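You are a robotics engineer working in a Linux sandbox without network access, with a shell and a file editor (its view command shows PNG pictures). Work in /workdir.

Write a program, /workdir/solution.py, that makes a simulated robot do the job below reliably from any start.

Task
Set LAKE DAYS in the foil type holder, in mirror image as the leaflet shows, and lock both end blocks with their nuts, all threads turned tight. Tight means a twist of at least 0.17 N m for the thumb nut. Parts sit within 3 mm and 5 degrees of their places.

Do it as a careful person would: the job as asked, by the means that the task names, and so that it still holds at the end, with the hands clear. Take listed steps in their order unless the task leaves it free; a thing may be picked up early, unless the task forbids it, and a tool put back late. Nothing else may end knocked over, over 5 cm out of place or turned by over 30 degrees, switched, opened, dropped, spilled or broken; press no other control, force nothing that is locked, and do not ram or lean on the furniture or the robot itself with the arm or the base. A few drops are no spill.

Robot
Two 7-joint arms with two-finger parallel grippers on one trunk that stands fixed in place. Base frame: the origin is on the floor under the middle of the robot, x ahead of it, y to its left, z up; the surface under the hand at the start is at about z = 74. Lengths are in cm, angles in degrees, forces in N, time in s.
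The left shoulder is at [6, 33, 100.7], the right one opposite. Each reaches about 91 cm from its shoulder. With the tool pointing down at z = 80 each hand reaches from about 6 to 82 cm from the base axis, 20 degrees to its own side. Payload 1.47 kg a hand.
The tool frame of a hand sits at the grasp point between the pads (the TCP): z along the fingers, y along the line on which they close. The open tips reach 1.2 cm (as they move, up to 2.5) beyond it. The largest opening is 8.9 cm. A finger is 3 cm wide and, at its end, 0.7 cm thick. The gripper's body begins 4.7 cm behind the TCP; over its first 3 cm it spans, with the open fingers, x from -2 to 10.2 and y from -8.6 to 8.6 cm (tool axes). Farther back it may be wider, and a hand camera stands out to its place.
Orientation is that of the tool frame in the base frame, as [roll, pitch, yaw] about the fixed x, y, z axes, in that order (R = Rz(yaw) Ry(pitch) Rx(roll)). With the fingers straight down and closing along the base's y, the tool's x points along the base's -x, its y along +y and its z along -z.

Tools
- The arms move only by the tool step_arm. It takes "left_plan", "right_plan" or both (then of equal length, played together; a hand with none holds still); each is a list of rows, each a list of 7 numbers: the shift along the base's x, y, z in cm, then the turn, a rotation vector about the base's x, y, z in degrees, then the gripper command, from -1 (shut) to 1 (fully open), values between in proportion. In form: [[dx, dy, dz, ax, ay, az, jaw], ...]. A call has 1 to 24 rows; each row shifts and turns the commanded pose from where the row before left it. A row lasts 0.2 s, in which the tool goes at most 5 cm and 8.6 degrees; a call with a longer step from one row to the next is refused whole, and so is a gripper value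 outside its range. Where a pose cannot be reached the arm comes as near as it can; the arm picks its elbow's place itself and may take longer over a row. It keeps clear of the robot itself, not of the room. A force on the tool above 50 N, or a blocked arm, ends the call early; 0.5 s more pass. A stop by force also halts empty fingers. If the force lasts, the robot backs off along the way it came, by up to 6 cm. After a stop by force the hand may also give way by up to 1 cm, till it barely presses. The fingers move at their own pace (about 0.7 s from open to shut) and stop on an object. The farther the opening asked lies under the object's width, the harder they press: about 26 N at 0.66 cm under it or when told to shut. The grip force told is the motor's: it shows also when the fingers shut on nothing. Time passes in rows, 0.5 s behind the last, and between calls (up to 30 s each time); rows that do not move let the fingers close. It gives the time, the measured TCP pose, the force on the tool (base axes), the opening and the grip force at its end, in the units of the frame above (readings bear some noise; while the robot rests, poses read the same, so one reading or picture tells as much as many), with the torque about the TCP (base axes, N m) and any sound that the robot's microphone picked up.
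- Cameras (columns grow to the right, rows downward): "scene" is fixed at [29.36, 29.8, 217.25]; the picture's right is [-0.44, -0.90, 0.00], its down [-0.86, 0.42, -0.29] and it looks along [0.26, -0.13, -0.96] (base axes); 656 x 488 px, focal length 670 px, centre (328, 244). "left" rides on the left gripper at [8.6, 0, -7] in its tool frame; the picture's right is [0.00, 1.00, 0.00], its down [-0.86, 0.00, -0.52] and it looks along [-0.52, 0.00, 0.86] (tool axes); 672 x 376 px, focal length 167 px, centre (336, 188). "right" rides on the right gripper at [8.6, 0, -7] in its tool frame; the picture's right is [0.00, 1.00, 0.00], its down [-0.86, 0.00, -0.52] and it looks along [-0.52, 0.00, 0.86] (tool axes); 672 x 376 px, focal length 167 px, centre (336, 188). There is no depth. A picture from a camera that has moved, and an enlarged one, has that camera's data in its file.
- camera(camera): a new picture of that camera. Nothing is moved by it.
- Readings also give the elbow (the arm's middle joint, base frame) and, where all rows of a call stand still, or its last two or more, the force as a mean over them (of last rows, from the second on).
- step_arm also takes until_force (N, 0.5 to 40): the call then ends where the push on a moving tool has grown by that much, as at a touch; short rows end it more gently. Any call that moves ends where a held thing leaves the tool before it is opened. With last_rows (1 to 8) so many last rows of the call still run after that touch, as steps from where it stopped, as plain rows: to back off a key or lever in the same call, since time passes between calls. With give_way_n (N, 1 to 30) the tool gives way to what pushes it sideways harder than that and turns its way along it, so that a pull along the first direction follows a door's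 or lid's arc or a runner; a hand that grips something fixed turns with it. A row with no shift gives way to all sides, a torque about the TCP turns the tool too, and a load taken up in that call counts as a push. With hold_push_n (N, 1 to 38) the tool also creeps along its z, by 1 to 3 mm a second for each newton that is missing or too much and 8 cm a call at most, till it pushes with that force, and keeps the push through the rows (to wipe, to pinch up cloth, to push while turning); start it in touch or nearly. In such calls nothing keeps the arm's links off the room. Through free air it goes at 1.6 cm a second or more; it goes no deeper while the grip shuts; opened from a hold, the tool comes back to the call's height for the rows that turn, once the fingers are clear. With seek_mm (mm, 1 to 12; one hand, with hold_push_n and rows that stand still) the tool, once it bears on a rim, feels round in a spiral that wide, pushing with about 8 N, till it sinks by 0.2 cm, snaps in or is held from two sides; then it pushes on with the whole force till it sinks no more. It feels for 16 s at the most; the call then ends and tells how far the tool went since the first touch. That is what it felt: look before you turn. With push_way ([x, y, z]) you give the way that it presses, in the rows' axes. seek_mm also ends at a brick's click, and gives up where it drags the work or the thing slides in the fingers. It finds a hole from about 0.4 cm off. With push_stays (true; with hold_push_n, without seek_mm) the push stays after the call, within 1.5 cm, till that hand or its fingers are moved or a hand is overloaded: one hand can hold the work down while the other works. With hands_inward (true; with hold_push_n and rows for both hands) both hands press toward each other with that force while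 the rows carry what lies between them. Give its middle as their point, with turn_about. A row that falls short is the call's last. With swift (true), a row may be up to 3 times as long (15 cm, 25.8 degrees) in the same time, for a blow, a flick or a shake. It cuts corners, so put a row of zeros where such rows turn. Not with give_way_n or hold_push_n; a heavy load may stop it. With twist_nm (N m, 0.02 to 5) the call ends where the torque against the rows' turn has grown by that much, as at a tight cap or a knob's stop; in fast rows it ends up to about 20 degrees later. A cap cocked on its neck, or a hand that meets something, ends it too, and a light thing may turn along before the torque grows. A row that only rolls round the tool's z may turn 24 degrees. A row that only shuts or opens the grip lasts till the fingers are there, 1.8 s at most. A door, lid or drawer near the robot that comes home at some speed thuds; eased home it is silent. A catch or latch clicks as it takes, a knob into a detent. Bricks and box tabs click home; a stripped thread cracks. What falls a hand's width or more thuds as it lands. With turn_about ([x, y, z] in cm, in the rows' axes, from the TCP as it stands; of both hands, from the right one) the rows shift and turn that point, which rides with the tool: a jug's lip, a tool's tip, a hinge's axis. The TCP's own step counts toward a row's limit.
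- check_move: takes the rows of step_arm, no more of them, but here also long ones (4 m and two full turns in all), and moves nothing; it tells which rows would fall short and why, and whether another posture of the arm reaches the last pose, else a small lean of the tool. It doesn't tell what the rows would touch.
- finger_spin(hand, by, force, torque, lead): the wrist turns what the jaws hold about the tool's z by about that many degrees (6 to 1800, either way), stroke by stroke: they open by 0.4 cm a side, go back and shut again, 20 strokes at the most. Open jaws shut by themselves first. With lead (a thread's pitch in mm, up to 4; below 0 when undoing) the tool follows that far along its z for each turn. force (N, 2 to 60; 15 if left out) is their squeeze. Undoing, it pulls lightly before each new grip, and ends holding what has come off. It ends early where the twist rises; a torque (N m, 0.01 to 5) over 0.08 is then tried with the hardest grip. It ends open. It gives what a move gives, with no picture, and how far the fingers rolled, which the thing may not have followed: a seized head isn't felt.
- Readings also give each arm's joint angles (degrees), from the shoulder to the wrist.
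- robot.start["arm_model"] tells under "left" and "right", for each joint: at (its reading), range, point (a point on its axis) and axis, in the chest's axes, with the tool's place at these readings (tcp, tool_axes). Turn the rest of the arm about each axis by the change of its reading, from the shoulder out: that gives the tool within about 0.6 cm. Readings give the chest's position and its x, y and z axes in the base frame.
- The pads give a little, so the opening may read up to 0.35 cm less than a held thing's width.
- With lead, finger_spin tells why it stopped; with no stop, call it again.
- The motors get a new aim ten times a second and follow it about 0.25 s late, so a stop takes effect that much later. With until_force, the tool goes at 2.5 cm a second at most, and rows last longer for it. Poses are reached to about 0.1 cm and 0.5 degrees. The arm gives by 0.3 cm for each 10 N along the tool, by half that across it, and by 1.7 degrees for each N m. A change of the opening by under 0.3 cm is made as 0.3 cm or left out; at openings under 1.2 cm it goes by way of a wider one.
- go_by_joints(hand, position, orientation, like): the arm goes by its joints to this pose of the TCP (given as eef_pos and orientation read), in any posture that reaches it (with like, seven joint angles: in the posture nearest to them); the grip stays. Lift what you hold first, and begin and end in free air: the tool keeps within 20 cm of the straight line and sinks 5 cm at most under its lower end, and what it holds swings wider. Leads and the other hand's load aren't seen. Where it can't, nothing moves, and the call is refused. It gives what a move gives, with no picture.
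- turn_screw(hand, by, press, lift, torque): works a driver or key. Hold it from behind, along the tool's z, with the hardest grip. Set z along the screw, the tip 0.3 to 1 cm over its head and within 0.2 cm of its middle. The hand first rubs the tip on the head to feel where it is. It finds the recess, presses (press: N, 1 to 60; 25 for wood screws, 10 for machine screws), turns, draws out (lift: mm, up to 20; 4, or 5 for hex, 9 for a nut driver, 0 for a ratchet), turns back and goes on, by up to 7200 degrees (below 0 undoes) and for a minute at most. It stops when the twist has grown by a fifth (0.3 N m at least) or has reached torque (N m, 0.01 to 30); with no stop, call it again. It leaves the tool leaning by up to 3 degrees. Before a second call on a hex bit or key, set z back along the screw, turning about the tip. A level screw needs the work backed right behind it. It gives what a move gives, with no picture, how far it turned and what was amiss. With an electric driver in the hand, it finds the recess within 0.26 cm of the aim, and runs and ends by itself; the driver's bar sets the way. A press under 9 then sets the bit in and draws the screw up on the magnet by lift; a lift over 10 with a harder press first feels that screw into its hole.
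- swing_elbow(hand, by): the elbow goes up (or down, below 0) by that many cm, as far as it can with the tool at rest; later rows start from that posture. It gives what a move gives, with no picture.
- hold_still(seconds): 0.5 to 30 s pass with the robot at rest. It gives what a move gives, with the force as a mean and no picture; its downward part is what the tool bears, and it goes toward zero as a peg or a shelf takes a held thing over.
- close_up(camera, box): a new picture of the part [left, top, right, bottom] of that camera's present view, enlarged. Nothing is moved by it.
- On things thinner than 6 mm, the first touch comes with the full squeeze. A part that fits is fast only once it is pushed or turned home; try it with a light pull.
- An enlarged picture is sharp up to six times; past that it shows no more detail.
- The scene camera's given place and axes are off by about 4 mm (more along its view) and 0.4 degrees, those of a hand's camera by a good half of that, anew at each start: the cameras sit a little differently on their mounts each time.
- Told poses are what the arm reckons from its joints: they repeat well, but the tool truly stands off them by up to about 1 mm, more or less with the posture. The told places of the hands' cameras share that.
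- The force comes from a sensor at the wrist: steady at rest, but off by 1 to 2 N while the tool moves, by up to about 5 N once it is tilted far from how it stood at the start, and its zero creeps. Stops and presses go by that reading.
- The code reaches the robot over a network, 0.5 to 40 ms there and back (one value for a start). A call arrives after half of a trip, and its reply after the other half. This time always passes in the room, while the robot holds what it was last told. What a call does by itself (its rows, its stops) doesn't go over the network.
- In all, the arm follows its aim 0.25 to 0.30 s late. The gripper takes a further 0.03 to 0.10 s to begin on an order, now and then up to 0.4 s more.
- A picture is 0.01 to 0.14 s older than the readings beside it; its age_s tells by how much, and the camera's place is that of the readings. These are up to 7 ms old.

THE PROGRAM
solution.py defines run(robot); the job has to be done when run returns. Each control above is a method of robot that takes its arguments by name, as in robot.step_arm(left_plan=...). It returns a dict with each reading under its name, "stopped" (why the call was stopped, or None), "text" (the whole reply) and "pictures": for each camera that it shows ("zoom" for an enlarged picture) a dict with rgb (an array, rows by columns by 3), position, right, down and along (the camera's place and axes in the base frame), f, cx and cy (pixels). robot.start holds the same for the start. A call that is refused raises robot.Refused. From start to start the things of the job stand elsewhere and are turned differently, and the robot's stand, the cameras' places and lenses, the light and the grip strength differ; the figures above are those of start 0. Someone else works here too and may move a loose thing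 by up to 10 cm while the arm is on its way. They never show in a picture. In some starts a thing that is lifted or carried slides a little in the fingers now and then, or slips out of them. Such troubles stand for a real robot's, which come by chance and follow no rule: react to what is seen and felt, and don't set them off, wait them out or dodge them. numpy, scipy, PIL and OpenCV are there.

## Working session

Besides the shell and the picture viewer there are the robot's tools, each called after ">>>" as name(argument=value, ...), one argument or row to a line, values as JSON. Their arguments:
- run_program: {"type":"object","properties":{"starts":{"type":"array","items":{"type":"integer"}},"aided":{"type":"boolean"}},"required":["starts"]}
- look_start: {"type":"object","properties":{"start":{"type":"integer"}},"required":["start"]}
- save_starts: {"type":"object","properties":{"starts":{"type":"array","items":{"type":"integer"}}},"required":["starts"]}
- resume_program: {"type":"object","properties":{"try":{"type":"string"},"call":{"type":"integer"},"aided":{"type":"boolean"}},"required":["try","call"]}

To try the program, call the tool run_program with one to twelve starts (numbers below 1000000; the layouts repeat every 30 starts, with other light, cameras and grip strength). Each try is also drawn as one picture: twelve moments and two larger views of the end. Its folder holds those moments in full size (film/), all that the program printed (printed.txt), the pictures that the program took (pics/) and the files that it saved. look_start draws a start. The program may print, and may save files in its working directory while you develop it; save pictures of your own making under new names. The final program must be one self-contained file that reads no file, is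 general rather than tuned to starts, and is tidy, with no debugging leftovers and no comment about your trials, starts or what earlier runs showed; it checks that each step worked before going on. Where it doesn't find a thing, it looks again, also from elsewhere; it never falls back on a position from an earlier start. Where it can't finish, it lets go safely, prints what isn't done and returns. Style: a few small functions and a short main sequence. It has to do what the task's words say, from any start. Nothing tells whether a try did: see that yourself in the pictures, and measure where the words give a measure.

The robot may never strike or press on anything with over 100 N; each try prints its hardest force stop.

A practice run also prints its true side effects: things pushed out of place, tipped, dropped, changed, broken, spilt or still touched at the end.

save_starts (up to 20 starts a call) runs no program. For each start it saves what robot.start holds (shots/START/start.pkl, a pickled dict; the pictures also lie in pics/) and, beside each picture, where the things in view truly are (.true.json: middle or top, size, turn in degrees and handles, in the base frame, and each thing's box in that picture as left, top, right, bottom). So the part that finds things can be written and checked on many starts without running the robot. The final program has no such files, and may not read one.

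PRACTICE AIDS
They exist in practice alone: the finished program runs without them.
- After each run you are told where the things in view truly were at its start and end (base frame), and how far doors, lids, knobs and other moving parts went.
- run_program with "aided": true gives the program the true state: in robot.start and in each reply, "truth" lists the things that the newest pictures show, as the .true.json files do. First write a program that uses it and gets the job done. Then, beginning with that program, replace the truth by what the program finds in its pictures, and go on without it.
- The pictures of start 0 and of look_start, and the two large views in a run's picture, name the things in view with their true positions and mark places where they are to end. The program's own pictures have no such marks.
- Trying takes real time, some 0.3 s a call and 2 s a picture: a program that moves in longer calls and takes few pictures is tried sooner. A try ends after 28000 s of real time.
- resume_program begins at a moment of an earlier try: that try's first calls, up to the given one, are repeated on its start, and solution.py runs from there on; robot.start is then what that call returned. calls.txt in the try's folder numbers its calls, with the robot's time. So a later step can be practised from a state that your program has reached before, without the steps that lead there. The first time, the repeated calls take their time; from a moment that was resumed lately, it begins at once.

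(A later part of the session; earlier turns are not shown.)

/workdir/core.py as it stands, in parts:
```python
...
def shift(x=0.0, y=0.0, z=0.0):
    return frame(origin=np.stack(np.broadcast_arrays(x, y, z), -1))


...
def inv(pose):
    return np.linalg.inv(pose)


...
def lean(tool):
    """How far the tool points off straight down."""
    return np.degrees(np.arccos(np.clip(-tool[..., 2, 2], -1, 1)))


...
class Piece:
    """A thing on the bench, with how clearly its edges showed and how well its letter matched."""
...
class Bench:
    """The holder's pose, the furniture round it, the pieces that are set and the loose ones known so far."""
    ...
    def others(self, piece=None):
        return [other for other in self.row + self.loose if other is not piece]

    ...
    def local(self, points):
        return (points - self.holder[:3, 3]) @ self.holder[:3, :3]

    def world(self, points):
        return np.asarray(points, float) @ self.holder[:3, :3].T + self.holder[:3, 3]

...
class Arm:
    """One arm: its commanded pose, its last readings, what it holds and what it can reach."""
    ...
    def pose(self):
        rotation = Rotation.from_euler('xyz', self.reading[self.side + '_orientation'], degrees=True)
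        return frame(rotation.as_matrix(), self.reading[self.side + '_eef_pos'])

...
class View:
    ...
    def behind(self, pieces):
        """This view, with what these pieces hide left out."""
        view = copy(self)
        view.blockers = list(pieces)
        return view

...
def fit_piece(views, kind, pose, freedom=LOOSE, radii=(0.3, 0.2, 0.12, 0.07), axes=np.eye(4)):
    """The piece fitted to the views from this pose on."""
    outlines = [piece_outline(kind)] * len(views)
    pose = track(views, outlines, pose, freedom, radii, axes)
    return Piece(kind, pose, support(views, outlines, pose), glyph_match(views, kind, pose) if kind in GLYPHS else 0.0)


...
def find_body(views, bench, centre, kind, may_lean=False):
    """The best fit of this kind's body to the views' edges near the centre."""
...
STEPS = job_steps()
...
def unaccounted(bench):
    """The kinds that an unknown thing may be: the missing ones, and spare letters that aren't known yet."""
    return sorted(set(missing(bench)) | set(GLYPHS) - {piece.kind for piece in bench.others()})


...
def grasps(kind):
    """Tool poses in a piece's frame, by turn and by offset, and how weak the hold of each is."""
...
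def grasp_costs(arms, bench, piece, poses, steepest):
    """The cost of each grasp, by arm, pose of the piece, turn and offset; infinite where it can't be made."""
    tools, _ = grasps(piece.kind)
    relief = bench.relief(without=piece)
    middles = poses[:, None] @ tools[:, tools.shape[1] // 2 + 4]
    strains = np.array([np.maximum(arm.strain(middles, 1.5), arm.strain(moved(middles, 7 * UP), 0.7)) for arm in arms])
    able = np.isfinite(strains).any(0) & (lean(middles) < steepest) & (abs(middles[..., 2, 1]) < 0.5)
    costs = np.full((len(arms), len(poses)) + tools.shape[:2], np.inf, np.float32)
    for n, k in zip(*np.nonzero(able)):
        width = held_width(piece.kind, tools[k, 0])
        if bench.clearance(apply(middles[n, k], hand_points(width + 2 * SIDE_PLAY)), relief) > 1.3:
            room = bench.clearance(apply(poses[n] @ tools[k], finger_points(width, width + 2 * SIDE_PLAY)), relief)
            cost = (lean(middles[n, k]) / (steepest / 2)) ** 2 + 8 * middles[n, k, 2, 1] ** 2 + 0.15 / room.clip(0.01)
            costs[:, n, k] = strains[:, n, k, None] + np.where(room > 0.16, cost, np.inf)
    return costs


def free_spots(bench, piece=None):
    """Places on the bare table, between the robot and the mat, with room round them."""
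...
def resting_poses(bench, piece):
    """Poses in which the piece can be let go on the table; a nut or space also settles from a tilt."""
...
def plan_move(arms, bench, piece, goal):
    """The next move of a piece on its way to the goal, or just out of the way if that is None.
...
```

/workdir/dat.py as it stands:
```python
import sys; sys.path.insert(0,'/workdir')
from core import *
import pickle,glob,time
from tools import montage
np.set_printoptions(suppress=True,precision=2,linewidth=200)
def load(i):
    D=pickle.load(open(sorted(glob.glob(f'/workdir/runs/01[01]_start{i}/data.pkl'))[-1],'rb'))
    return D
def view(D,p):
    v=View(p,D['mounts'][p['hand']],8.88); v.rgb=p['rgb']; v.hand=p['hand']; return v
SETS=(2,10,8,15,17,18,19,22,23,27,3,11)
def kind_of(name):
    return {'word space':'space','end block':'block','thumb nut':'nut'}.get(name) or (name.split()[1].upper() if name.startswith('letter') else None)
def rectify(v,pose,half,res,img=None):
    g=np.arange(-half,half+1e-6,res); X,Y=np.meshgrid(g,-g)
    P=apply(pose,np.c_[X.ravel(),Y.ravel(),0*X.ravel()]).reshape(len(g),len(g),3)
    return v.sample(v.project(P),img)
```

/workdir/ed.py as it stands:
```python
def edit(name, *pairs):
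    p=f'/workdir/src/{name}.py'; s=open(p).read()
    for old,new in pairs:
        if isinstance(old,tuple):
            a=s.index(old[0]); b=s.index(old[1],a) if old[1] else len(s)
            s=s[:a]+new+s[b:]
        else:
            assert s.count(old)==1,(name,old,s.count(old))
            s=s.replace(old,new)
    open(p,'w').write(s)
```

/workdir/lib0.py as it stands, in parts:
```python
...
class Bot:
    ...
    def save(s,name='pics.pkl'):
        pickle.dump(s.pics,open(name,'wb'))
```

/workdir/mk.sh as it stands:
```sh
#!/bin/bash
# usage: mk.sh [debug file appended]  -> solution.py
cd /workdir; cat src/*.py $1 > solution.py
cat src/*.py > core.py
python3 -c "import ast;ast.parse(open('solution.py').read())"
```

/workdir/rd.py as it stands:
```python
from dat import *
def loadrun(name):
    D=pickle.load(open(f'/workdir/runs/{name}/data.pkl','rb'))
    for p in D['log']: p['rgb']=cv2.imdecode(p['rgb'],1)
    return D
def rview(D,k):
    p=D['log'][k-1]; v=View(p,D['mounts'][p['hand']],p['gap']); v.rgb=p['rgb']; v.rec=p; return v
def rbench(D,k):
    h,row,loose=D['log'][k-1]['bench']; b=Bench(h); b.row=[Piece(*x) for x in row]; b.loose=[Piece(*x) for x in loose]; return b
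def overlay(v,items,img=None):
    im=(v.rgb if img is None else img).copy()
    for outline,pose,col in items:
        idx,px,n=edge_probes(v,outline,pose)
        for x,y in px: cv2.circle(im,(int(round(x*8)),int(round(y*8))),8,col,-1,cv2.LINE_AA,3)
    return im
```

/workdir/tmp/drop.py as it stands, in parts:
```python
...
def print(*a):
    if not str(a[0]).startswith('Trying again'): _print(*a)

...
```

```bash
cd /workdir && grep -n -m1 DROP runs/028_start67/log.txt; awk '/DROP/{f=1} f' runs/028_start67/log.txt | head -30 | cut -c1-170; echo; awk '/DROP block/{f=1} f' runs/028_start64/log.txt | tail -130 | cut -c1-150
```

```text
17:[193s c93 p44] DROP block [18.68  4.12  6.42] 4 10
[193s c93 p44] DROP block [18.68  4.12  6.42] 4 10
[193s c93 p44] TROUBLE the right hand was stopped on its way: the arm fell short
[201s c99 p47] row [ 0.01 -0.11 -0.02]
[252s c136 p69]   inspect [21.01  5.06 -0.1 ] 2 block 0.78 0.0 [-0.  1. -0.]
[252s c136 p69] STATE 1
[252s c136 p69] TROUBLE no grasp is free for an end block
[264s c142 p72] row [ 0.01 -0.1   0.  ]
[314s c178 p94]   inspect [21.01  5.05 -0.1 ] 2 block 0.78 0.0 [ 0.  1. -0.]
[314s c178 p94] STATE 2
[314s c178 p94] TROUBLE no grasp is free for an end block
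[327s c184 p97] row [ 0.04 -0.1  -0.01]
[380s c221 p119]   inspect [21.    5.06 -0.1 ] 2 block 0.78 0.0 [-0.  1.  0.]
[380s c221 p119] STATE 3
[380s c221 p119] TROUBLE no grasp is free for an end block
[392s c227 p122] row [ 0.02 -0.11 -0.03]
[443s c263 p144]   inspect [21.    5.06 -0.1 ] 2 block 0.78 0.0 [-0.  1. -0.]
[443s c263 p144] STATE 4
[443s c263 p144] TROUBLE no grasp is free for an end block
[456s c269 p147] row [ 0.02 -0.1  -0.02]
[507s c306 p169]   inspect [21.01  5.07 -0.1 ] 2 block 0.79 0.0 [ 0.  1. -0.]
[507s c306 p169] STATE 5
[507s c306 p169] TROUBLE no grasp is free for an end block
[520s c312 p172] row [ 0.02 -0.11 -0.04]
[572s c349 p194]   inspect [21.01  5.08 -0.1 ] 2 block 0.79 0.0 [0. 1. 0.]
[572s c349 p194] STATE 6
[572s c349 p194] TROUBLE no grasp is free for an end block
[585s c355 p197] row [ 0.01 -0.09 -0.03]
[636s c392 p219]   inspect [21.21  5.07 -0.1 ] 2 block 0.79 0.0 [0. 1. 0.]
[636s c392 p219] STATE 7
[636s c392 p219] TROUBLE no grasp is free for an end block

[1566s c685 p292] DROP block [-11.78   0.     5.98] 26 29
[1566s c685 p292] TROUBLE the left hand was stopped on its way: the arm fell short
[1579s c693 p295] row [ 0.04 -0.06  0.02] block:+0.00(0.92) nut:-0.00(0.81) L:+0.05(0.97) A:+0.12(0.98) K:+0.04(0.98) E:+0.08(0.98) space:+0.09(0.93) 
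[1676s c736 p320]   inspect [-12.     0.51   1.1 ] 5 block 0.7 0.0 [-0.    0.76  0.65]
[1676s c736 p320] STATE 23
[1676s c736 p320] TROUBLE no grasp is free for an end block
[1717s c743 p323] row [ 0.03 -0.06  0.03] block:-0.00(0.92) nut:-0.00(0.80) L:+0.05(0.97) A:+0.12(0.98) K:+0.04(0.98) E:+0.07(0.98) space:+0.09(0.92) 
[1847s c788 p349]   inspect [-12.01   0.7    1.1 ] 6 unknown 0.59 0.0 [0.08 0.79 0.6 ]
[1847s c788 p349]   guess unknown 0.59 0.0 [0.08 0.79 0.6 ]
[1930s c798 p354]   inspect [-10.32  -0.6    1.1 ] 5 block 0.74 0.0 [-0.01  0.8   0.6 ]
[2047s c810 p360]   inspect [-13.26  -0.71   1.1 ] 6 unknown 0.51 0.0 [-1.    0.04 -0.04]
[2047s c810 p360] STATE 24
[2047s c810 p360] TROUBLE no grasp is free for an end block
[2092s c819 p363] row [ 0.06 -0.05  0.03] block:-0.00(0.92) nut:-0.00(0.81) L:+0.05(0.97) A:+0.12(0.98) K:+0.04(0.98) E:+0.07(0.98) space:+0.08(0.93) 
[2193s c863 p388]   inspect [-12.     0.51   1.1 ] 5 block 0.69 0.0 [-0.    0.74  0.67]
[2193s c863 p388] STATE 25
[2193s c863 p388] TROUBLE no grasp is free for an end block
[2234s c870 p391] row [ 0.02 -0.04  0.  ] block:+0.00(0.92) nut:-0.00(0.83) L:+0.04(0.97) A:+0.12(0.98) K:+0.04(0.98) E:+0.07(0.98) space:+0.08(0.93) 
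[2330s c913 p416]   inspect [-11.81   0.5    1.1 ] 5 block 0.68 0.0 [ 0.   -0.79  0.62]
[2446s c925 p422]   inspect [-13.37  -0.57   1.1 ] 6 unknown 0.52 0.0 [0.02 0.01 1.  ]
[2446s c925 p422] STATE 26
[2446s c925 p422] TROUBLE no grasp is free for an end block
[2491s c933 p425] row [ 0.04 -0.06  0.02] block:+0.00(0.92) nut:-0.00(0.81) L:+0.05(0.96) A:+0.12(0.98) K:+0.04(0.98) E:+0.07(0.98) space:+0.09(0.93) 
[2557s c974 p449]   inspect [-12.    0.5   1.1] 4 block 0.71 0.0 [ 0.  -0.8  0.6]
[2557s c974 p449] STATE 27
[2557s c974 p449] TROUBLE no grasp is free for an end block
[2598s c981 p452] row [ 0.04 -0.07  0.03] block:+0.00(0.92) nut:-0.00(0.81) L:+0.05(0.97) A:+0.12(0.98) K:+0.04(0.98) E:+0.08(0.98) space:+0.09(0.93) 
[2664s c1023 p476]   inspect [-12.    0.7   1.1] 4 block 0.61 0.0 [0.09 0.79 0.61]
[2780s c1035 p482]   inspect [-13.25  -0.7    1.1 ] 6 unknown 0.48 0.0 [-1.    0.08  0.02]
[2780s c1035 p482] STATE 28
[2780s c1035 p482] TROUBLE no grasp is free for an end block
[2825s c1043 p485] row [ 0.04 -0.06  0.01] block:+0.00(0.92) nut:-0.00(0.81) L:+0.05(0.97) A:+0.11(0.98) K:+0.04(0.98) E:+0.07(0.97) space:+0.08(0.93)
[2924s c1086 p510]   inspect [-12.    0.5   1.1] 5 block 0.69 0.0 [ 0.01 -0.79  0.62]
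[2924s c1086 p510] STATE 29
[2924s c1086 p510] TROUBLE no grasp is free for an end block
[2964s c1093 p513] row [ 0.06 -0.05  0.01] block:-0.00(0.92) nut:-0.00(0.81) L:+0.06(0.97) A:+0.12(0.98) K:+0.04(0.98) E:+0.07(0.98) space:+0.08(0.93)
[3097s c1138 p539]   inspect [-12.01   0.5    1.1 ] 6 unknown 0.6 0.0 [-0.07  0.78  0.62]
[3097s c1138 p539]   guess unknown 0.6 0.0 [-0.07  0.78  0.62]
[3148s c1146 p543]   inspect [-9.93 -0.35  1.1 ] 4 block 0.72 0.0 [ 0.01 -0.8   0.6 ]
[3148s c1146 p543] STATE 30
[3148s c1146 p543] TROUBLE no grasp is free for an end block
[3189s c1153 p546] row [ 0.03 -0.06  0.01] block:-0.00(0.92) nut:-0.00(0.80) L:+0.05(0.97) A:+0.12(0.98) K:+0.04(0.98) E:+0.07(0.98) space:+0.08(0.93)
[3259s c1196 p570]   inspect [-11.81   0.5    1.1 ] 4 block 0.7 0.0 [-0.01 -0.79  0.61]
[3366s c1208 p576]   inspect [-13.36  -0.57   1.1 ] 6 unknown 0.51 0.0 [-1.    0.04 -0.05]
[3366s c1208 p576] STATE 31
[3366s c1208 p576] TROUBLE no grasp is free for an end block
[3408s c1215 p579] row [ 0.05 -0.07  0.02] block:+0.00(0.92) nut:-0.00(0.81) L:+0.06(0.97) A:+0.12(0.98) K:+0.04(0.98) E:+0.07(0.98) space:+0.09(0.92)
[3475s c1257 p603]   inspect [-12.01   0.69   1.1 ] 4 block 0.71 0.0 [-0.  -0.8  0.6]
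[3587s c1269 p609]   inspect [-13.38  -0.59   1.1 ] 6 unknown 0.49 0.0 [ 0.01 -0.01  1.  ]
```

```bash
cd /workdir && cat > tmp/x.py <<'EOF'
import sys; sys.path.insert(0,'/workdir')
from rd import *
from PIL import Image
ims=[]
for run,ks in (('028_start67',(68,69)),('028_start64',(316,317,318,319))):
    D=loadrun(run)
    ims+=[cv2.resize(D['log'][k-1]['rgb'],(672,376)) for k in ks]
    pickle.dump(D['states'],open(f'tmp/states_{run}.pkl','wb'))
Image.fromarray(np.vstack([np.hstack(ims[k:k+2]) for k in (0,2,4)])).save('tmp/m.png')
EOF
python3 tmp/x.py; cat > tmp/fake.py <<'EOF'
import sys; sys.path.insert(0,'/workdir')
from core import *
import core, pickle, time
np.set_printoptions(suppress=True,precision=2,linewidth=200)
class Fake:
    def __init__(s,st):
        s.start=dict(pickle.load(open('/workdir/shots/74/start.pkl','rb')),**st['start'])
def fromstate(st):
    r=Fake(st); arms=[Arm(r,s) for s in ('left','right')]
    b=Bench(np.array(st['holder']))
    b.row,b.loose,b.block_rests=([Piece(k,np.array(p)) for k,p in st.get(key,[])] for key in ('row','loose','rests'))
    return arms,b
EOF
cat > tmp/y.py <<'EOF'
from fake import *
for run,i in (('028_start67',1),('028_start64',23)):
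    arms,b=fromstate(pickle.load(open(f'tmp/states_{run}.pkl','rb'))[i])
    p=[p for p in b.loose if p.kind=='block' and abs(p.pose[2,2])<0.9][0]
    print(run,b.local(p.place),p.place,(inv(b.holder)@p.pose)[:3,:3])
    tools,weak=grasps('block')
    picks=grasp_costs(arms,b,p,p.pose[None],62)
    ok=np.isfinite(picks+weak)
    for a in (0,1):
        ks=np.flatnonzero(ok[a,0].any(1)); print(arms[a].side,[(int(abs(tools[k,0,:3,1]).argmax()),round(float(lean(p.pose@tools[k,0])))) for k in ks])
    print(free_spots(b,p), [ (q.kind,b.local(q.place).round(1).tolist()) for q in b.loose])
    print(plan_move(arms,b,p,None) is not None)
EOF
python3 tmp/y.py
```

```text
028_start67 [21.17  4.61 -0.  ] [ 64.67 -32.71  76.8 ] [[ 1.   -0.    0.01]
 [-0.01 -0.    1.  ]
 [-0.   -1.   -0.  ]]
left []
right [(0, 8), (0, 0), (0, 8), (0, 15), (0, 23), (2, 0), (2, 8), (2, 15), (2, 23), (2, 53), (2, 45), (2, 38), (2, 30), (2, 23), (2, 15), (2, 8), (2, 23), (2, 15), (2, 8), (2, 0), (2, 8), (2, 15), (2, 23), (2, 30)]
[[ 42.   0.  74.]
 [ 39. -12.  74.]
 [ 42.  12.  74.]] [('block', [-34.1, 12.5, -0.3]), ('A', [5.9, -13.7, -1.6]), ('L', [-45.2, -3.0, -2.0]), ('A', [-21.3, 15.9, -0.4]), ('S', [20.2, 16.7, -0.4]), ('Y', [25.1, -0.2, -0.0]), ('D', [-17.5, 9.5, -0.4]), ('nut', [10.2, -19.5, -2.1]), ('E', [26.2, 9.8, -0.4]), ('space', [26.8, -10.4, -0.6]), ('nut', [-41.6, 7.3, -1.0]), ('R', [33.3, -4.4, -0.0]), ('K', [-27.4, 1.4, -0.0]), ('N', [-27.5, -4.2, -0.0]), ('F', [-21.7, 2.2, -0.0]), ('block', [21.2, 4.6, -0.0])]
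True
028_start64 [-11.31   1.07   1.31] [61.1   9.9  78.11] [[-0.81 -0.39  0.45]
 [ 0.59 -0.52  0.61]
 [-0.    0.76  0.65]]
left []
right []
[[ 42.   0.  74.]
 [ 42. -12.  74.]
 [ 42.  12.  74.]] [('R', [33.3, -4.3, -0.0]), ('nut', [-19.4, 17.0, -1.0]), ('F', [-21.6, 2.2, -0.0]), ('N', [-27.4, -4.2, -0.0]), ('block', [-11.3, 1.1, 1.3])]
False
```

View /workdir/tmp/m.png

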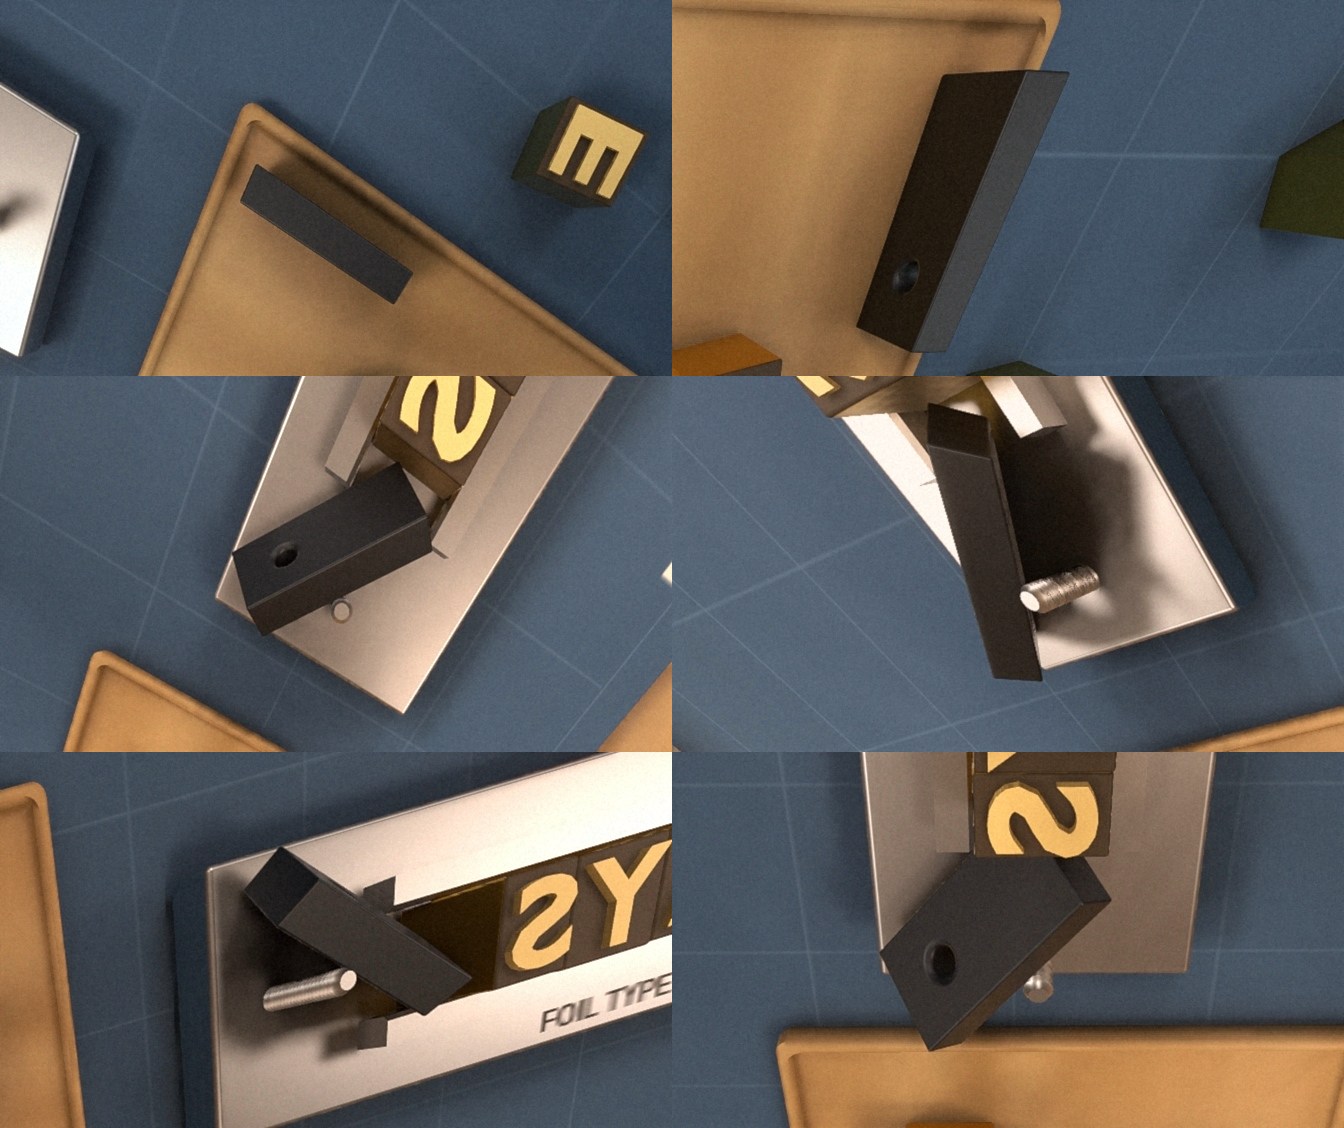

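```bash
cd /workdir && cat > tmp/y.py <<'EOF'
from fake import *
arms,b=fromstate(pickle.load(open(f'tmp/states_028_start67.pkl','rb'))[1])
p=[p for p in b.loose if p.kind=='block' and abs(p.pose[2,2])<0.9][0]
tools,weak=grasps('block')
rests=resting_poses(b,p)
takes=grasp_costs(arms,b,p,rests,62)
ok=np.isfinite(takes+weak)
for name,sel in (('flat',rests[:,2,2]>0.9),('y up',rests[:,2,1]>0.9),('y down',rests[:,2,1]<-0.9)):
    o=ok[:,sel].any((0,1))
    ks=np.flatnonzero(o.any(1))
    print(name,[(int(k),round(float(lean(rests[sel][0]@tools[k,0]))),int(o[k].sum())) for k in ks if abs(tools[k,0,0,1])>0.9])
flat=ok[:,rests[:,2,2]>0.9].any((0,1)); 
for name,sel in (('y up',rests[:,2,1]>0.9),('y down',rests[:,2,1]<-0.9)):
    both=(ok[:,rests[:,2,2]>0.9].any(1)&ok[:,sel].any(1)).any(0)
    print(name,[(int(k),int(both[k].sum())) for k in np.flatnonzero(both.any(1))])
EOF
python3 tmp/y.py
```

```text
flat [(48, 0, 50), (49, 8, 43), (50, 15, 31), (51, 23, 22), (52, 30, 17), (89, 53, 13), (90, 45, 11), (91, 38, 17), (92, 30, 17), (93, 23, 22), (94, 15, 31), (95, 8, 43), (144, 0, 50), (145, 8, 43), (146, 15, 31), (147, 23, 22), (148, 30, 17), (185, 53, 13), (186, 45, 11), (187, 38, 17), (188, 30, 17), (189, 23, 22), (190, 15, 31), (191, 8, 43)]
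y up [(53, 52, 62), (54, 45, 70), (55, 37, 79), (56, 30, 92), (57, 23, 108), (58, 15, 121), (59, 8, 136), (60, 0, 148), (61, 8, 136), (62, 15, 121), (63, 23, 108), (64, 30, 92), (173, 53, 62), (174, 45, 70), (175, 38, 79), (176, 30, 92), (177, 23, 108), (178, 15, 121), (179, 8, 136), (180, 0, 148), (181, 8, 136), (182, 15, 121), (183, 22, 108), (184, 30, 92)]
y down [(77, 53, 62), (78, 45, 70), (79, 38, 79), (80, 30, 92), (81, 23, 108), (82, 15, 121), (83, 8, 136), (84, 0, 148), (85, 8, 136), (86, 15, 121), (87, 22, 108), (88, 30, 92), (149, 52, 62), (150, 45, 70), (151, 37, 79), (152, 30, 92), (153, 23, 108), (154, 15, 121), (155, 8, 136), (156, 0, 148), (157, 8, 136), (158, 15, 121), (159, 23, 108), (160, 30, 92)]
y up []
y down []
```

```bash
cd /workdir && python3 - <<'EOF'
from ed import edit
edit('h_plan', ("""a nut or space also settles from a tilt.\"\"\"
    about_x, about_y = {'nut': ((0,), (22.5, -22.5, 90)), 'block': ((0, 90, -90), ()),""","""a flat one also settles from a tilt.\"\"\"
    about_x, about_y = {'nut': ((0,), (22.5, -22.5, 90)), 'block': ((0, 15, -15, 90, -90), ()),"""))
EOF
./mk.sh; cat > tmp/y.py <<'EOF'
from fake import *
import inspect as I
arms,b=fromstate(pickle.load(open(f'tmp/states_028_start67.pkl','rb'))[1])
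p=[p for p in b.loose if p.kind=='block' and abs(p.pose[2,2])<0.9][0]
t=time.time(); r=plan_move(arms,b,p,b.holder@STEPS[0][1]); print(time.time()-t)
if r: print(r[0].side, abs(r[1][:3,1]), lean(r[2]@r[1]), lean(r[3]@r[1]), r[3][2,:3], r[4])
p.pose=r[3]; r=plan_move(arms,b,p,b.holder@STEPS[0][1]);  print(r[0].side, abs(r[1][:3,1]), lean(r[2]@r[1]), lean(r[3]@r[1]), r[3][2,:3], r[4])
src=I.getsource(core.grasp_costs)
exec(src.replace('2, 1]) < 0.5','2, 1]) < 0.72'),core.__dict__)
S=pickle.load(open(f'tmp/states_028_start64.pkl','rb'))
for i in range(23,len(S)):
    arms,b=fromstate(S[i])
    p=[p for p in b.loose if p.kind=='block' and abs(p.pose[2,2])<0.9][0]
    r=plan_move(arms,b,p,b.holder@STEPS[11][1]); print(i,b.local(p.place),r and (r[0].side, abs(r[1][:3,1]), lean(r[2]@r[1]), lean(r[3]@r[1]), r[3][2,:3], r[4]))
EOF
python3 tmp/y.py
```

```text
5.820954322814941
right [1. 0. 0.] 22.500000000000018 52.49999999999999 [ 0.   -0.26  0.97] False
right [0. 1. 0.] 15.000000000000018 0.0 [0. 0. 1.] True
23 [-11.31   1.07   1.31] None
24 [-11.32   1.02   1.25] None
25 [-11.3    1.07   1.34] None
26 [-11.33   1.03   1.28] None
27 [-11.31   1.02   1.23] None
28 [-11.26   1.06   1.2 ] None
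29 [-11.31   1.02   1.27] None
30 [-11.31   1.02   1.24] None
31 [-11.3    1.03   1.26] None
```

```bash
cd /workdir && awk '/DROP nut/{f=1} f' runs/028_start53/log.txt | head -150 | cut -c1-140
```

```text
[362s c195 p95] DROP nut [12.38 -0.02  6.79] 11 15
[362s c195 p95] TROUBLE the left hand was stopped on its way: the arm fell short
[376s c203 p98] row [-0.03 -0.05 -0.  ] block:-0.10(0.61)
[437s c243 p122]   inspect [ 6.93 -9.64 -0.5 ] 4 S 0.6 0.84 [ 0. -0.  1.]
[467s c253 p126]   inspect [-13.52  -0.12   1.1 ] 4 unknown 0.41 0.0 [-0.01  0.04  1.  ]
[519s c262 p130]   inspect [ 4.18 -9.28 -0.5 ] 4 unknown 0.45 0.0 [-0.1   1.   -0.01]
[558s c270 p134]   inspect [33.62 12.69 -0.5 ] 4 unknown 0.42 0.0 [-1.   -0.02 -0.05]
[596s c278 p138]   inspect [30.39 12.91 -0.5 ] 4 unknown 0.43 0.0 [-1.   -0.    0.03]
[692s c290 p144]   inspect [12.45  0.    2.  ] 6 unknown 0.54 0.0 [0.   1.   0.03]
[692s c290 p144] STATE 4
[692s c290 p144] MOVE nut left True [-16.45  17.13  -0.95] 7.5 7.5 499.4
[730s c293 p145]   again nut [ 0.04 -0.02  0.  ] 0.03 0.78 0.0
[733s c294 p145]   grasp [-0.04 -0.08  0.04] [0.3 0.7 0.6] False
[734s c295 p145]   grip 2.4 2.39 [0.3 0.9 0.7]
[739s c298 p146]   hold nut [ 0.03  0.03 -0.04] -0.43 far -0.05 aside 0.03 0.67 0.0 2.39
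[739s c299 p147]   holder [-0.11  0.02] 0.08 0.64
[743s c302 p147]   lower [0.04 0.01 0.69] [0.9 0.8 1.2] 2.36 True
[744s c304 p148]   hold nut [ 0.05 -0.01 -0.04] -0.8 far -0.06 aside 0.01 0.65 0.0 2.36
[744s c305 p149]   holder [-0.07  0.05] 0.07 0.7
[748s c308 p149]   lower [ 0.04 -0.03  0.67] [0.8 0.7 1.1] 2.36 True
[749s c310 p150]   hold nut [ 0.02 -0.02 -0.07] -1.64 far -0.06 aside 0.03 0.65 0.0 2.36
[749s c311 p151]   holder [-0.02  0.06] 0.1 0.68
[754s c314 p151]   lower [ 0.   -0.02  0.65] [0.7 0.4 1.3] 2.36 True
[755s c316 p152]   hold nut [ 0.05 -0.   -0.04] -1.5 far -0.06 aside 0.01 0.65 0.0 2.36
[755s c317 p153]   holder [-0.06  0.04] 0.12 0.68
[760s c320 p153]   lower [0.09 0.01 0.64] [0.7 0.8 1.1] 2.36 True
[761s c322 p154]   hold nut [ 0.06  0.01 -0.05] -1.4 far -0.07 aside 0.02 0.62 0.0 2.36
[761s c323 p155]   holder [-0.03  0.06] 0.11 0.73
[765s c326 p155]   lower [ 0.01 -0.02  0.64] [0.7 0.8 1.6] 2.36 True
[766s c328 p156]   hold nut [ 0.01 -0.   -0.08] -0.41 far -0.07 aside 0.05 0.63 0.0 2.36
[766s c329 p157]   holder [-0.02  0.04] 0.13 0.73
[771s c332 p157]   lower [ 0.09 -0.03  0.65] [1.  1.2 1.3] 2.36 True
[772s c333 p157] TROUBLE a thumb nut does not go down into its place
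[779s c336 p157]   lower [0.05 0.02 0.68] [0.7 1.  0.7] 2.36 True
[790s c343 p160] row [-0.   -0.02  0.  ] block:-0.06(0.61)
[839s c379 p182]   inspect [ -1.4  -18.03  -1.7 ] 2 nut 0.79 0.0 [-0.  0.  1.]
[860s c387 p186]   inspect [ 6.91 -9.75 -0.5 ] 4 S 0.62 0.86 [ 0. -0.  1.]
[888s c396 p190]   inspect [-13.67  -0.13   1.1 ] 4 unknown 0.41 0.0 [0.06 0.04 1.  ]
[942s c405 p194]   inspect [ 4.16 -9.27 -0.5 ] 4 unknown 0.45 0.0 [-0.07  1.    0.  ]
[985s c413 p198]   inspect [33.66 12.7  -0.5 ] 4 unknown 0.41 0.0 [-1.    0.04 -0.03]
[1026s c421 p202]   inspect [30.4  12.93 -0.5 ] 4 unknown 0.42 0.0 [-1.    0.02  0.03]
[1135s c433 p208]   inspect [12.45  0.    2.  ] 6 unknown 0.52 0.0 [-0.99  0.01  0.15]
[1135s c433 p208] STATE 5
[1135s c433 p208] MOVE nut right True [ -1.54 -18.01  -2.15] 0.0 0.0 1135.3
[1168s c435 p209]   again nut [-0.09 -0.02  0.  ] 0.02 0.64 0.0
[1171s c436 p209]   grasp [ 0.06  0.03 -0.08] [ 0.3 -0.2  0.7] False
[1172s c437 p209]   grip 2.4 2.36 [ 0.4 -0.4  0.7]
[1176s c440 p210]   hold nut [ 0.04 -0.03 -0.04] -0.68 far -0.06 aside 0.02 0.73 0.0 2.36
[1176s c441 p211]   holder [-0.03 -0.03] 0.15 0.66
[1180s c444 p211]   lower [-0.    0.07  0.7 ] [1.  0.1 0.8] 2.36 True
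[1181s c446 p212]   hold nut [ 0.06  0.02 -0.01] -0.18 far -0.05 aside 0.04 0.73 0.0 2.36
[1181s c447 p213]   holder [-0.02 -0.03] 0.14 0.66
[1186s c450 p213]   lower [0.07 0.06 0.66] [ 0.2 -0.5  1.5] 2.36 True
[1187s c452 p214]   hold nut [ 0.02 -0.02 -0.06] 0.02 far -0.06 aside 0.04 0.74 0.0 2.36
[1187s c453 p215]   holder [-0.05 -0.04] 0.13 0.68
[1191s c456 p215]   lower [0.07 0.01 0.68] [ 0.4 -0.5  1. ] 2.36 True
[1192s c458 p216]   hold nut [ 0.03  0.   -0.06] -0.02 far -0.06 aside 0.02 0.72 0.0 2.36
[1192s c459 p217]   holder [-0.02 -0.04] 0.12 0.67
[1196s c462 p217]   lower [-0.04 -0.05  0.66] [0.5 0.3 0.9] 2.36 True
[1197s c464 p218]   hold nut [ 0.03 -0.02 -0.05] 0.54 far -0.06 aside 0.02 0.74 0.0 2.36
[1197s c465 p219]   holder [-0.04 -0.04] 0.15 0.68
[1201s c468 p219]   lower [ 0.13 -0.02  0.68] [ 0.1 -0.1  0.8] 2.36 True
[1202s c470 p220]   hold nut [ 0.05 -0.   -0.05] 0.03 far -0.07 aside 0.01 0.74 0.0 2.36
[1202s c471 p221]   holder [-0.04 -0.01] 0.16 0.69
[1206s c474 p221]   lower [ 0.05 -0.06  0.69] [ 0.4 -0.5  0.9] 2.36 True
[1208s c475 p221] TROUBLE a thumb nut does not go down into its place
[1215s c478 p221]   lower [-0.02  0.07  0.38] [ 0.7 -0.1  0.4] 2.36 True
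[1221s c484 p224] row [-0.01 -0.04  0.  ] block:-0.07(0.69)
[1273s c521 p246]   inspect [ -1.45 -17.87  -1.7 ] 2 nut 0.79 0.0 [-0.  0.  1.]
[1302s c530 p250]   inspect [-43.53   1.48  -1.7 ] 4 unknown 0.47 0.0 [-0.67  0.74 -0.01]
[1402s c543 p256]   inspect [5.94 0.26 1.1 ] 6 unknown 0.44 0.0 [-1.    0.01 -0.  ]
[1438s c547 p258]   inspect [11.72  2.16  1.1 ] 2 nut 0.75 0.0 [-1.   -0.    0.01]
[1438s c547 p258] STATE 6
[1438s c547 p258] MOVE nut right False [11.55  2.59  1.23] 22.12 45.0 1438.0
[1449s c549 p259]   again nut [0.04 0.02 0.  ] 0.74 0.73 0.0
[1452s c550 p259]   grasp [ 0.07 -0.05  0.11] [ 0.5 -0.1  0.4] False
[1453s c551 p259]   grip 2.4 2.39 [0.5 0.2 0.4]
[1464s c555 p259]   lower [-0.02  0.02  0.1 ] [ 0.4 -0.3  0.8] 2.39 True
[1481s c564 p261]   inspect [-13.54 -17.97  -1.74] 2 nut 0.78 0.0 [-0.  0.  1.]
[1481s c564 p261] STATE 7
[1481s c564 p261] MOVE nut right True [ -1.59 -17.86  -2.15] 0.0 0.0 1474.6
[1493s c567 p262]   again nut [-0.05 -0.06  0.  ] 0.02 0.65 0.0
[1496s c568 p262]   grasp [-0.04 -0.04 -0.07] [0.7 0.4 0.2] False
[1497s c569 p262]   grip 2.4 2.36 [0.6 0.4 0.2]
[1501s c572 p263]   hold nut [ 0.02 -0.03 -0.04] -0.89 far -0.05 aside 0.03 0.73 0.0 2.36
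[1501s c573 p264]   holder [-0.05 -0.03] 0.17 0.73
[1506s c576 p264]   lower [-0.04  0.01 -0.01] [0.6 0.4 0. ] 2.36 True
[1508s c578 p264] STATE 8
[1515s c582 p266]   nut [12.39 -0.01  2.33] 0.7
[1518s c583 p266]   lower [-0.03 -0.03 -0.05] [0.3 0.1 0.8] 3.19 False
[1558s c584 p266]   spin None [ 0.05 -0.05 -0.15] [0.6 0.2 0.3] 3.53 720.0
[1560s c585 p266]   lower [-0.03 -0.07 -0.05] [0.3 0.4 0.5] 3.19 False
[1608s c586 p266]   spin None [ 0.04 -0.04 -0.42] [0.  0.5 0.7] 3.53 720.0
[1609s c587 p266]   lower [-0.06 -0.   -0.02] [-0.2 -0.1  0.6] 3.19 False
[1657s c588 p266]   spin None [ 0.05 -0.06 -0.61] [-0.4  0.2  0.2] 3.53 720.0
[1659s c589 p266]   lower [-0.01 -0.   -0.03] [ 0.1 -0.2  0.3] 3.19 False
[1678s c590 p266]    STOP finger_spin the twist at the wrist rose to the torque asked for
[1678s c590 p266]   spin the twist at the wrist rose to the torque asked for [-0.   -0.02 -0.59] [-0.3 -0.2  0.2] 3.53 1.0
[1686s c595 p268]   nut [12.41  0.01  1.78] 0.68
[1689s c599 p271] row [-0.02 -0.05  0.  ] block:-0.06(0.74) nut:-0.02(0.79)
[1689s c599 p271] STATE 9
[1689s c599 p271] MOVE L left True [-21.64  13.68  -0.45] 4.97 7.5 1489.0
[1698s c602 p272]   again L [-0.18  0.24  0.  ] 12.32 0.78 0.98
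[1701s c603 p272]   grasp [ 0.04 -0.06  0.14] [1.3 1.  2. ] False
[1702s c604 p272]   grip 2.4 2.39 [0.9 1.1 2.1]
[1708s c607 p273]   hold L [-0.11  0.   -0.04] -1.17 far 0.04 aside 0.1 0.71 0.66 2.39
[1708s c608 p274]   holder [0.01 0.04] 0.24 0.68
[1714s c611 p274]   lower [-0.01 -0.02  0.04] [1.1 0.7 2. ] 2.39 True
[1714s c612 p275]   hold L [-0.08  0.03  0.05] -1.51 far 0.09 aside 0.04 0.7 0.8 2.39
[1714s c613 p276]   holder [-0.03  0.05] 0.17 0.69
[1714s c613 p276]   slide [-0.33  0.01  0.06] 0.26 [1.1 0.7 2. ]
[1716s c614 p276]   slid 0.02 [1.6 1.  1.8]
[1723s c620 p279] row [0.01 0.04 0.02] block:+0.00(0.91) nut:-0.02(0.76) L:-0.15(0.99)
[1723s c620 p279] STATE 10
[1723s c620 p279] MOVE A right True [21.88 11.41 -0.4 ] 0.0 0.0 1693.5
[1732s c623 p280]   again A [0.03 0.13 0.  ] 0.04 0.76 0.99
[1735s c624 p280]   grasp [-0.02 -0.03 -0.04] [-0.2 -0.2  0.5] False
[1736s c625 p280]   grip 2.4 2.39 [-0.1 -0.3  0.5]
[1744s c629 p281]   hold A [ 0.1  -0.   -0.01] 0.27 far -0.07 aside 0.06 0.75 0.62 2.39
[1744s c630 p282]   holder [0.04 0.05] 0.08 0.73
[1749s c633 p282]   lower [-0.    0.08 -0.04] [-0.2  0.1  0. ] 2.39 True
[1749s c634 p283]   hold A [ 0.06 -0.03 -0.07] 0.07 far -0.09 aside 0.03 0.75 0.88 2.39
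[1749s c635 p284]   holder [0.15 0.01] 0.01 0.73
[1749s c635 p284]   slide [-0.59  0.02 -0.04] 0.63 [-0.2  0.1  0. ]
[1752s c636 p284]   slid 0.01 [-0.2  0.3  0.1]
[1759s c642 p287] row [-0.02 -0.05 -0.03] block:-0.00(0.91) nut:-0.03(0.74) L:-0.00(0.97) A:+0.04(0.98)
[1759s c642 p287] STATE 11
[1759s c642 p287] MOVE K left True [-42.03   2.19  -0.4 ] 0.0 0.0 1727.7
[1768s c645 p288]   again K [0.01 0.05 0.  ] 0.09 0.73 0.94
[1771s c646 p288]   grasp [-0.05 -0.03 -0.01] [1.1 0.7 1.9] False
[1772s c647 p288]   grip 2.4 2.39 [0.9 0.8 1.8]
[1777s c650 p289]   hold K [-0.07 -0.02  0.04] 0.8 far 0.08 aside 0.04 0.74 0.73 2.39
[1777s c651 p290]   holder [-0.03  0.07] 0.06 0.78
[1783s c654 p290]   lower [-0.   -0.13  0.02] [1.2 0.6 2.1] 2.39 True
[1783s c655 p291]   hold K [-0.    0.01  0.04] 0.31 far 0.03 aside 0.02 0.64 0.75 2.39
[1783s c656 p292]   holder [-0.04  0.05] 0.01 0.76
[1783s c656 p292]   slide [-0.22  0.01  0.01] 0.22 [1.2 0.6 2.1]
[1784s c657 p292]    STOP step_arm clock: 1784.0
left_eef_pos: [60.06, -4.35, 80.53]
left_orientation: [-179.9, 1.0, -89.7]
left_ft_force: [-1.4, -0.4, 1.9]
left_torque: [-0.15, 0.17, -0.04]
left_finger_gap: 2.39
left_finger_force: 19.5
left_joint angles: [175.7, -83.2, -91.8, 69.5, -83.5, 91.5, -24.6]
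left_elbow: [35.43, 30.0, 104.0
[1787s c659 p292]   slid 0.32 [-4.7  1.   2.3]
[1789s c661 p292]    STOP step_arm clock: 1789.4
left_eef_pos: [60.36, -4.15, 81.34]
left_orientation: [-179.7, 0.8, -89.1]
```

```bash
cd /workdir && cat > tmp/x.py <<'EOF'
import sys; sys.path.insert(0,'/workdir')
from rd import *
from PIL import Image
D=loadrun('028_start53')
for ks in (range(139,145),range(203,209)):
    b=rbench(D,ks[0])
    vs=[rview(D,k).behind(o for o in b.others() if o.kind!='unknown') for k in ks]
    c=b.world((12.45,0,2.0))
    print(unaccounted(b))
    for n in (2,4,6):
        for kind in ('nut','L','S','K','A'):
            p=find_body(vs[:n],b,c,kind); print(n,kind,b.local(p.place),p.pose[2,:3],round(p.clear,2))
    for z in (1.7,2.0,2.3,2.6,3.0,3.3):
        p=fit_piece(vs,'nut',b.holder@shift(12.45,0,z)); print(z,b.local(p.place),p.pose[2,:3],p.clear)
ims=[cv2.resize(D['log'][k-1]['rgb'],(672,376)) for k in range(139,145)]
Image.fromarray(np.vstack([np.hstack(ims[k:k+2]) for k in (0,2,4)])).save('tmp/m.png')
EOF
python3 tmp/x.py
```

```text
['nut']
2 nut [13.29 -0.26  0.63] [-0.   -1.   -0.04] 0.67
2 L [13.   -0.06  0.52] [ 0.07  0.99 -0.08] 0.59
2 S [12.92 -0.08  0.55] [-0.04  0.99 -0.11] 0.57
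2 K [12.76 -0.07  0.54] [ 0.11  0.99 -0.09] 0.57
2 A [12.63  0.1   0.83] [-1.   -0.05  0.03] 0.55
4 nut [13.28 -0.01  0.84] [-0.   -1.   -0.05] 0.47
4 L [13.06  0.1   0.84] [-0.    1.    0.04] 0.6
4 S [12.89  0.09  0.88] [-0.02  1.    0.03] 0.59
4 K [12.78  0.09  0.89] [-0.99 -0.12  0.03] 0.55
4 A [12.67  0.11  0.88] [-1.   -0.02  0.05] 0.56
6 nut [13.23 -0.01  0.83] [-0.    1.    0.01] 0.45
6 L [13.04  0.08  0.91] [0.   1.   0.03] 0.54
6 S [12.64  0.02  1.09] [-1.    0.04  0.01] 0.51
6 K [12.63  0.03  1.04] [-1.    0.03  0.  ] 0.51
6 A [12.64 -0.    1.06] [0.02 0.   1.  ] 0.52
1.7 [12.53  0.03  1.63] [0.02 0.   1.  ] 0.3417021745107978
2.0 [12.48 -0.07  1.96] [-0.03 -0.15  0.99] 0.30545255800621296
2.3 [12.48  0.05  2.25] [ 0.06 -0.01  1.  ] 0.2893214243700268
2.6 [12.54 -0.02  2.65] [ 0.03 -0.05  1.  ] 0.29734253199812155
3.0 [12.48  0.03  2.87] [0.01 0.02 1.  ] 0.30585506146823516
3.3 [12.41  0.07  3.3 ] [-0.04  0.08  1.  ] 0.2499311863961873
['nut']
2 nut [13.23  0.41  0.75] [-0.   -1.   -0.02] 0.76
2 L [13.06 -0.07  0.54] [ 0.01  0.99 -0.11] 0.59
2 S [12.69 -0.56  0.83] [-1.   -0.05  0.01] 0.53
2 K [12.74 -0.46  0.62] [-1.   -0.08  0.01] 0.52
2 A [12.76 -0.29  0.42] [ 0.06 -0.09  0.99] 0.56
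4 nut [13.24  0.01  0.85] [-0.   -1.   -0.03] 0.49
4 L [13.04  0.12  0.87] [-0.    1.    0.04] 0.59
4 S [12.95  0.05  0.93] [-0.06  0.02  1.  ] 0.56
4 K [12.77  0.14  0.9 ] [-0.99 -0.12  0.05] 0.55
4 A [12.68  0.13  0.89] [-1.   -0.05  0.05] 0.56
6 nut [11.38  1.04  1.68] [-0.01 -0.01  1.  ] 0.67
6 L [12.57  0.01  0.37] [-0.99  0.    0.15] 0.52
6 S [12.93  0.04  0.94] [-0.06  0.02  1.  ] 0.48
6 K [12.65  0.12  1.03] [-1.   -0.02  0.05] 0.5
6 A [12.65  0.06  0.97] [-1.   -0.02 -0.01] 0.49
1.7 [12.52  0.07  1.62] [0.04 0.02 1.  ] 0.33225285163904206
2.0 [12.5  -0.02  1.97] [ 0.02 -0.11  0.99] 0.2908263592319236
2.3 [12.42 -0.01  2.24] [ 0.02 -0.02  1.  ] 0.2833873681980446
2.6 [12.5   0.01  2.64] [-0.05 -0.02  1.  ] 0.2997370541593868
3.0 [12.49  0.02  2.89] [ 0.06 -0.02  1.  ] 0.2916685441743672
3.3 [12.48  0.03  3.36] [-0.06  0.07  1.  ] 0.2656009746584879
```

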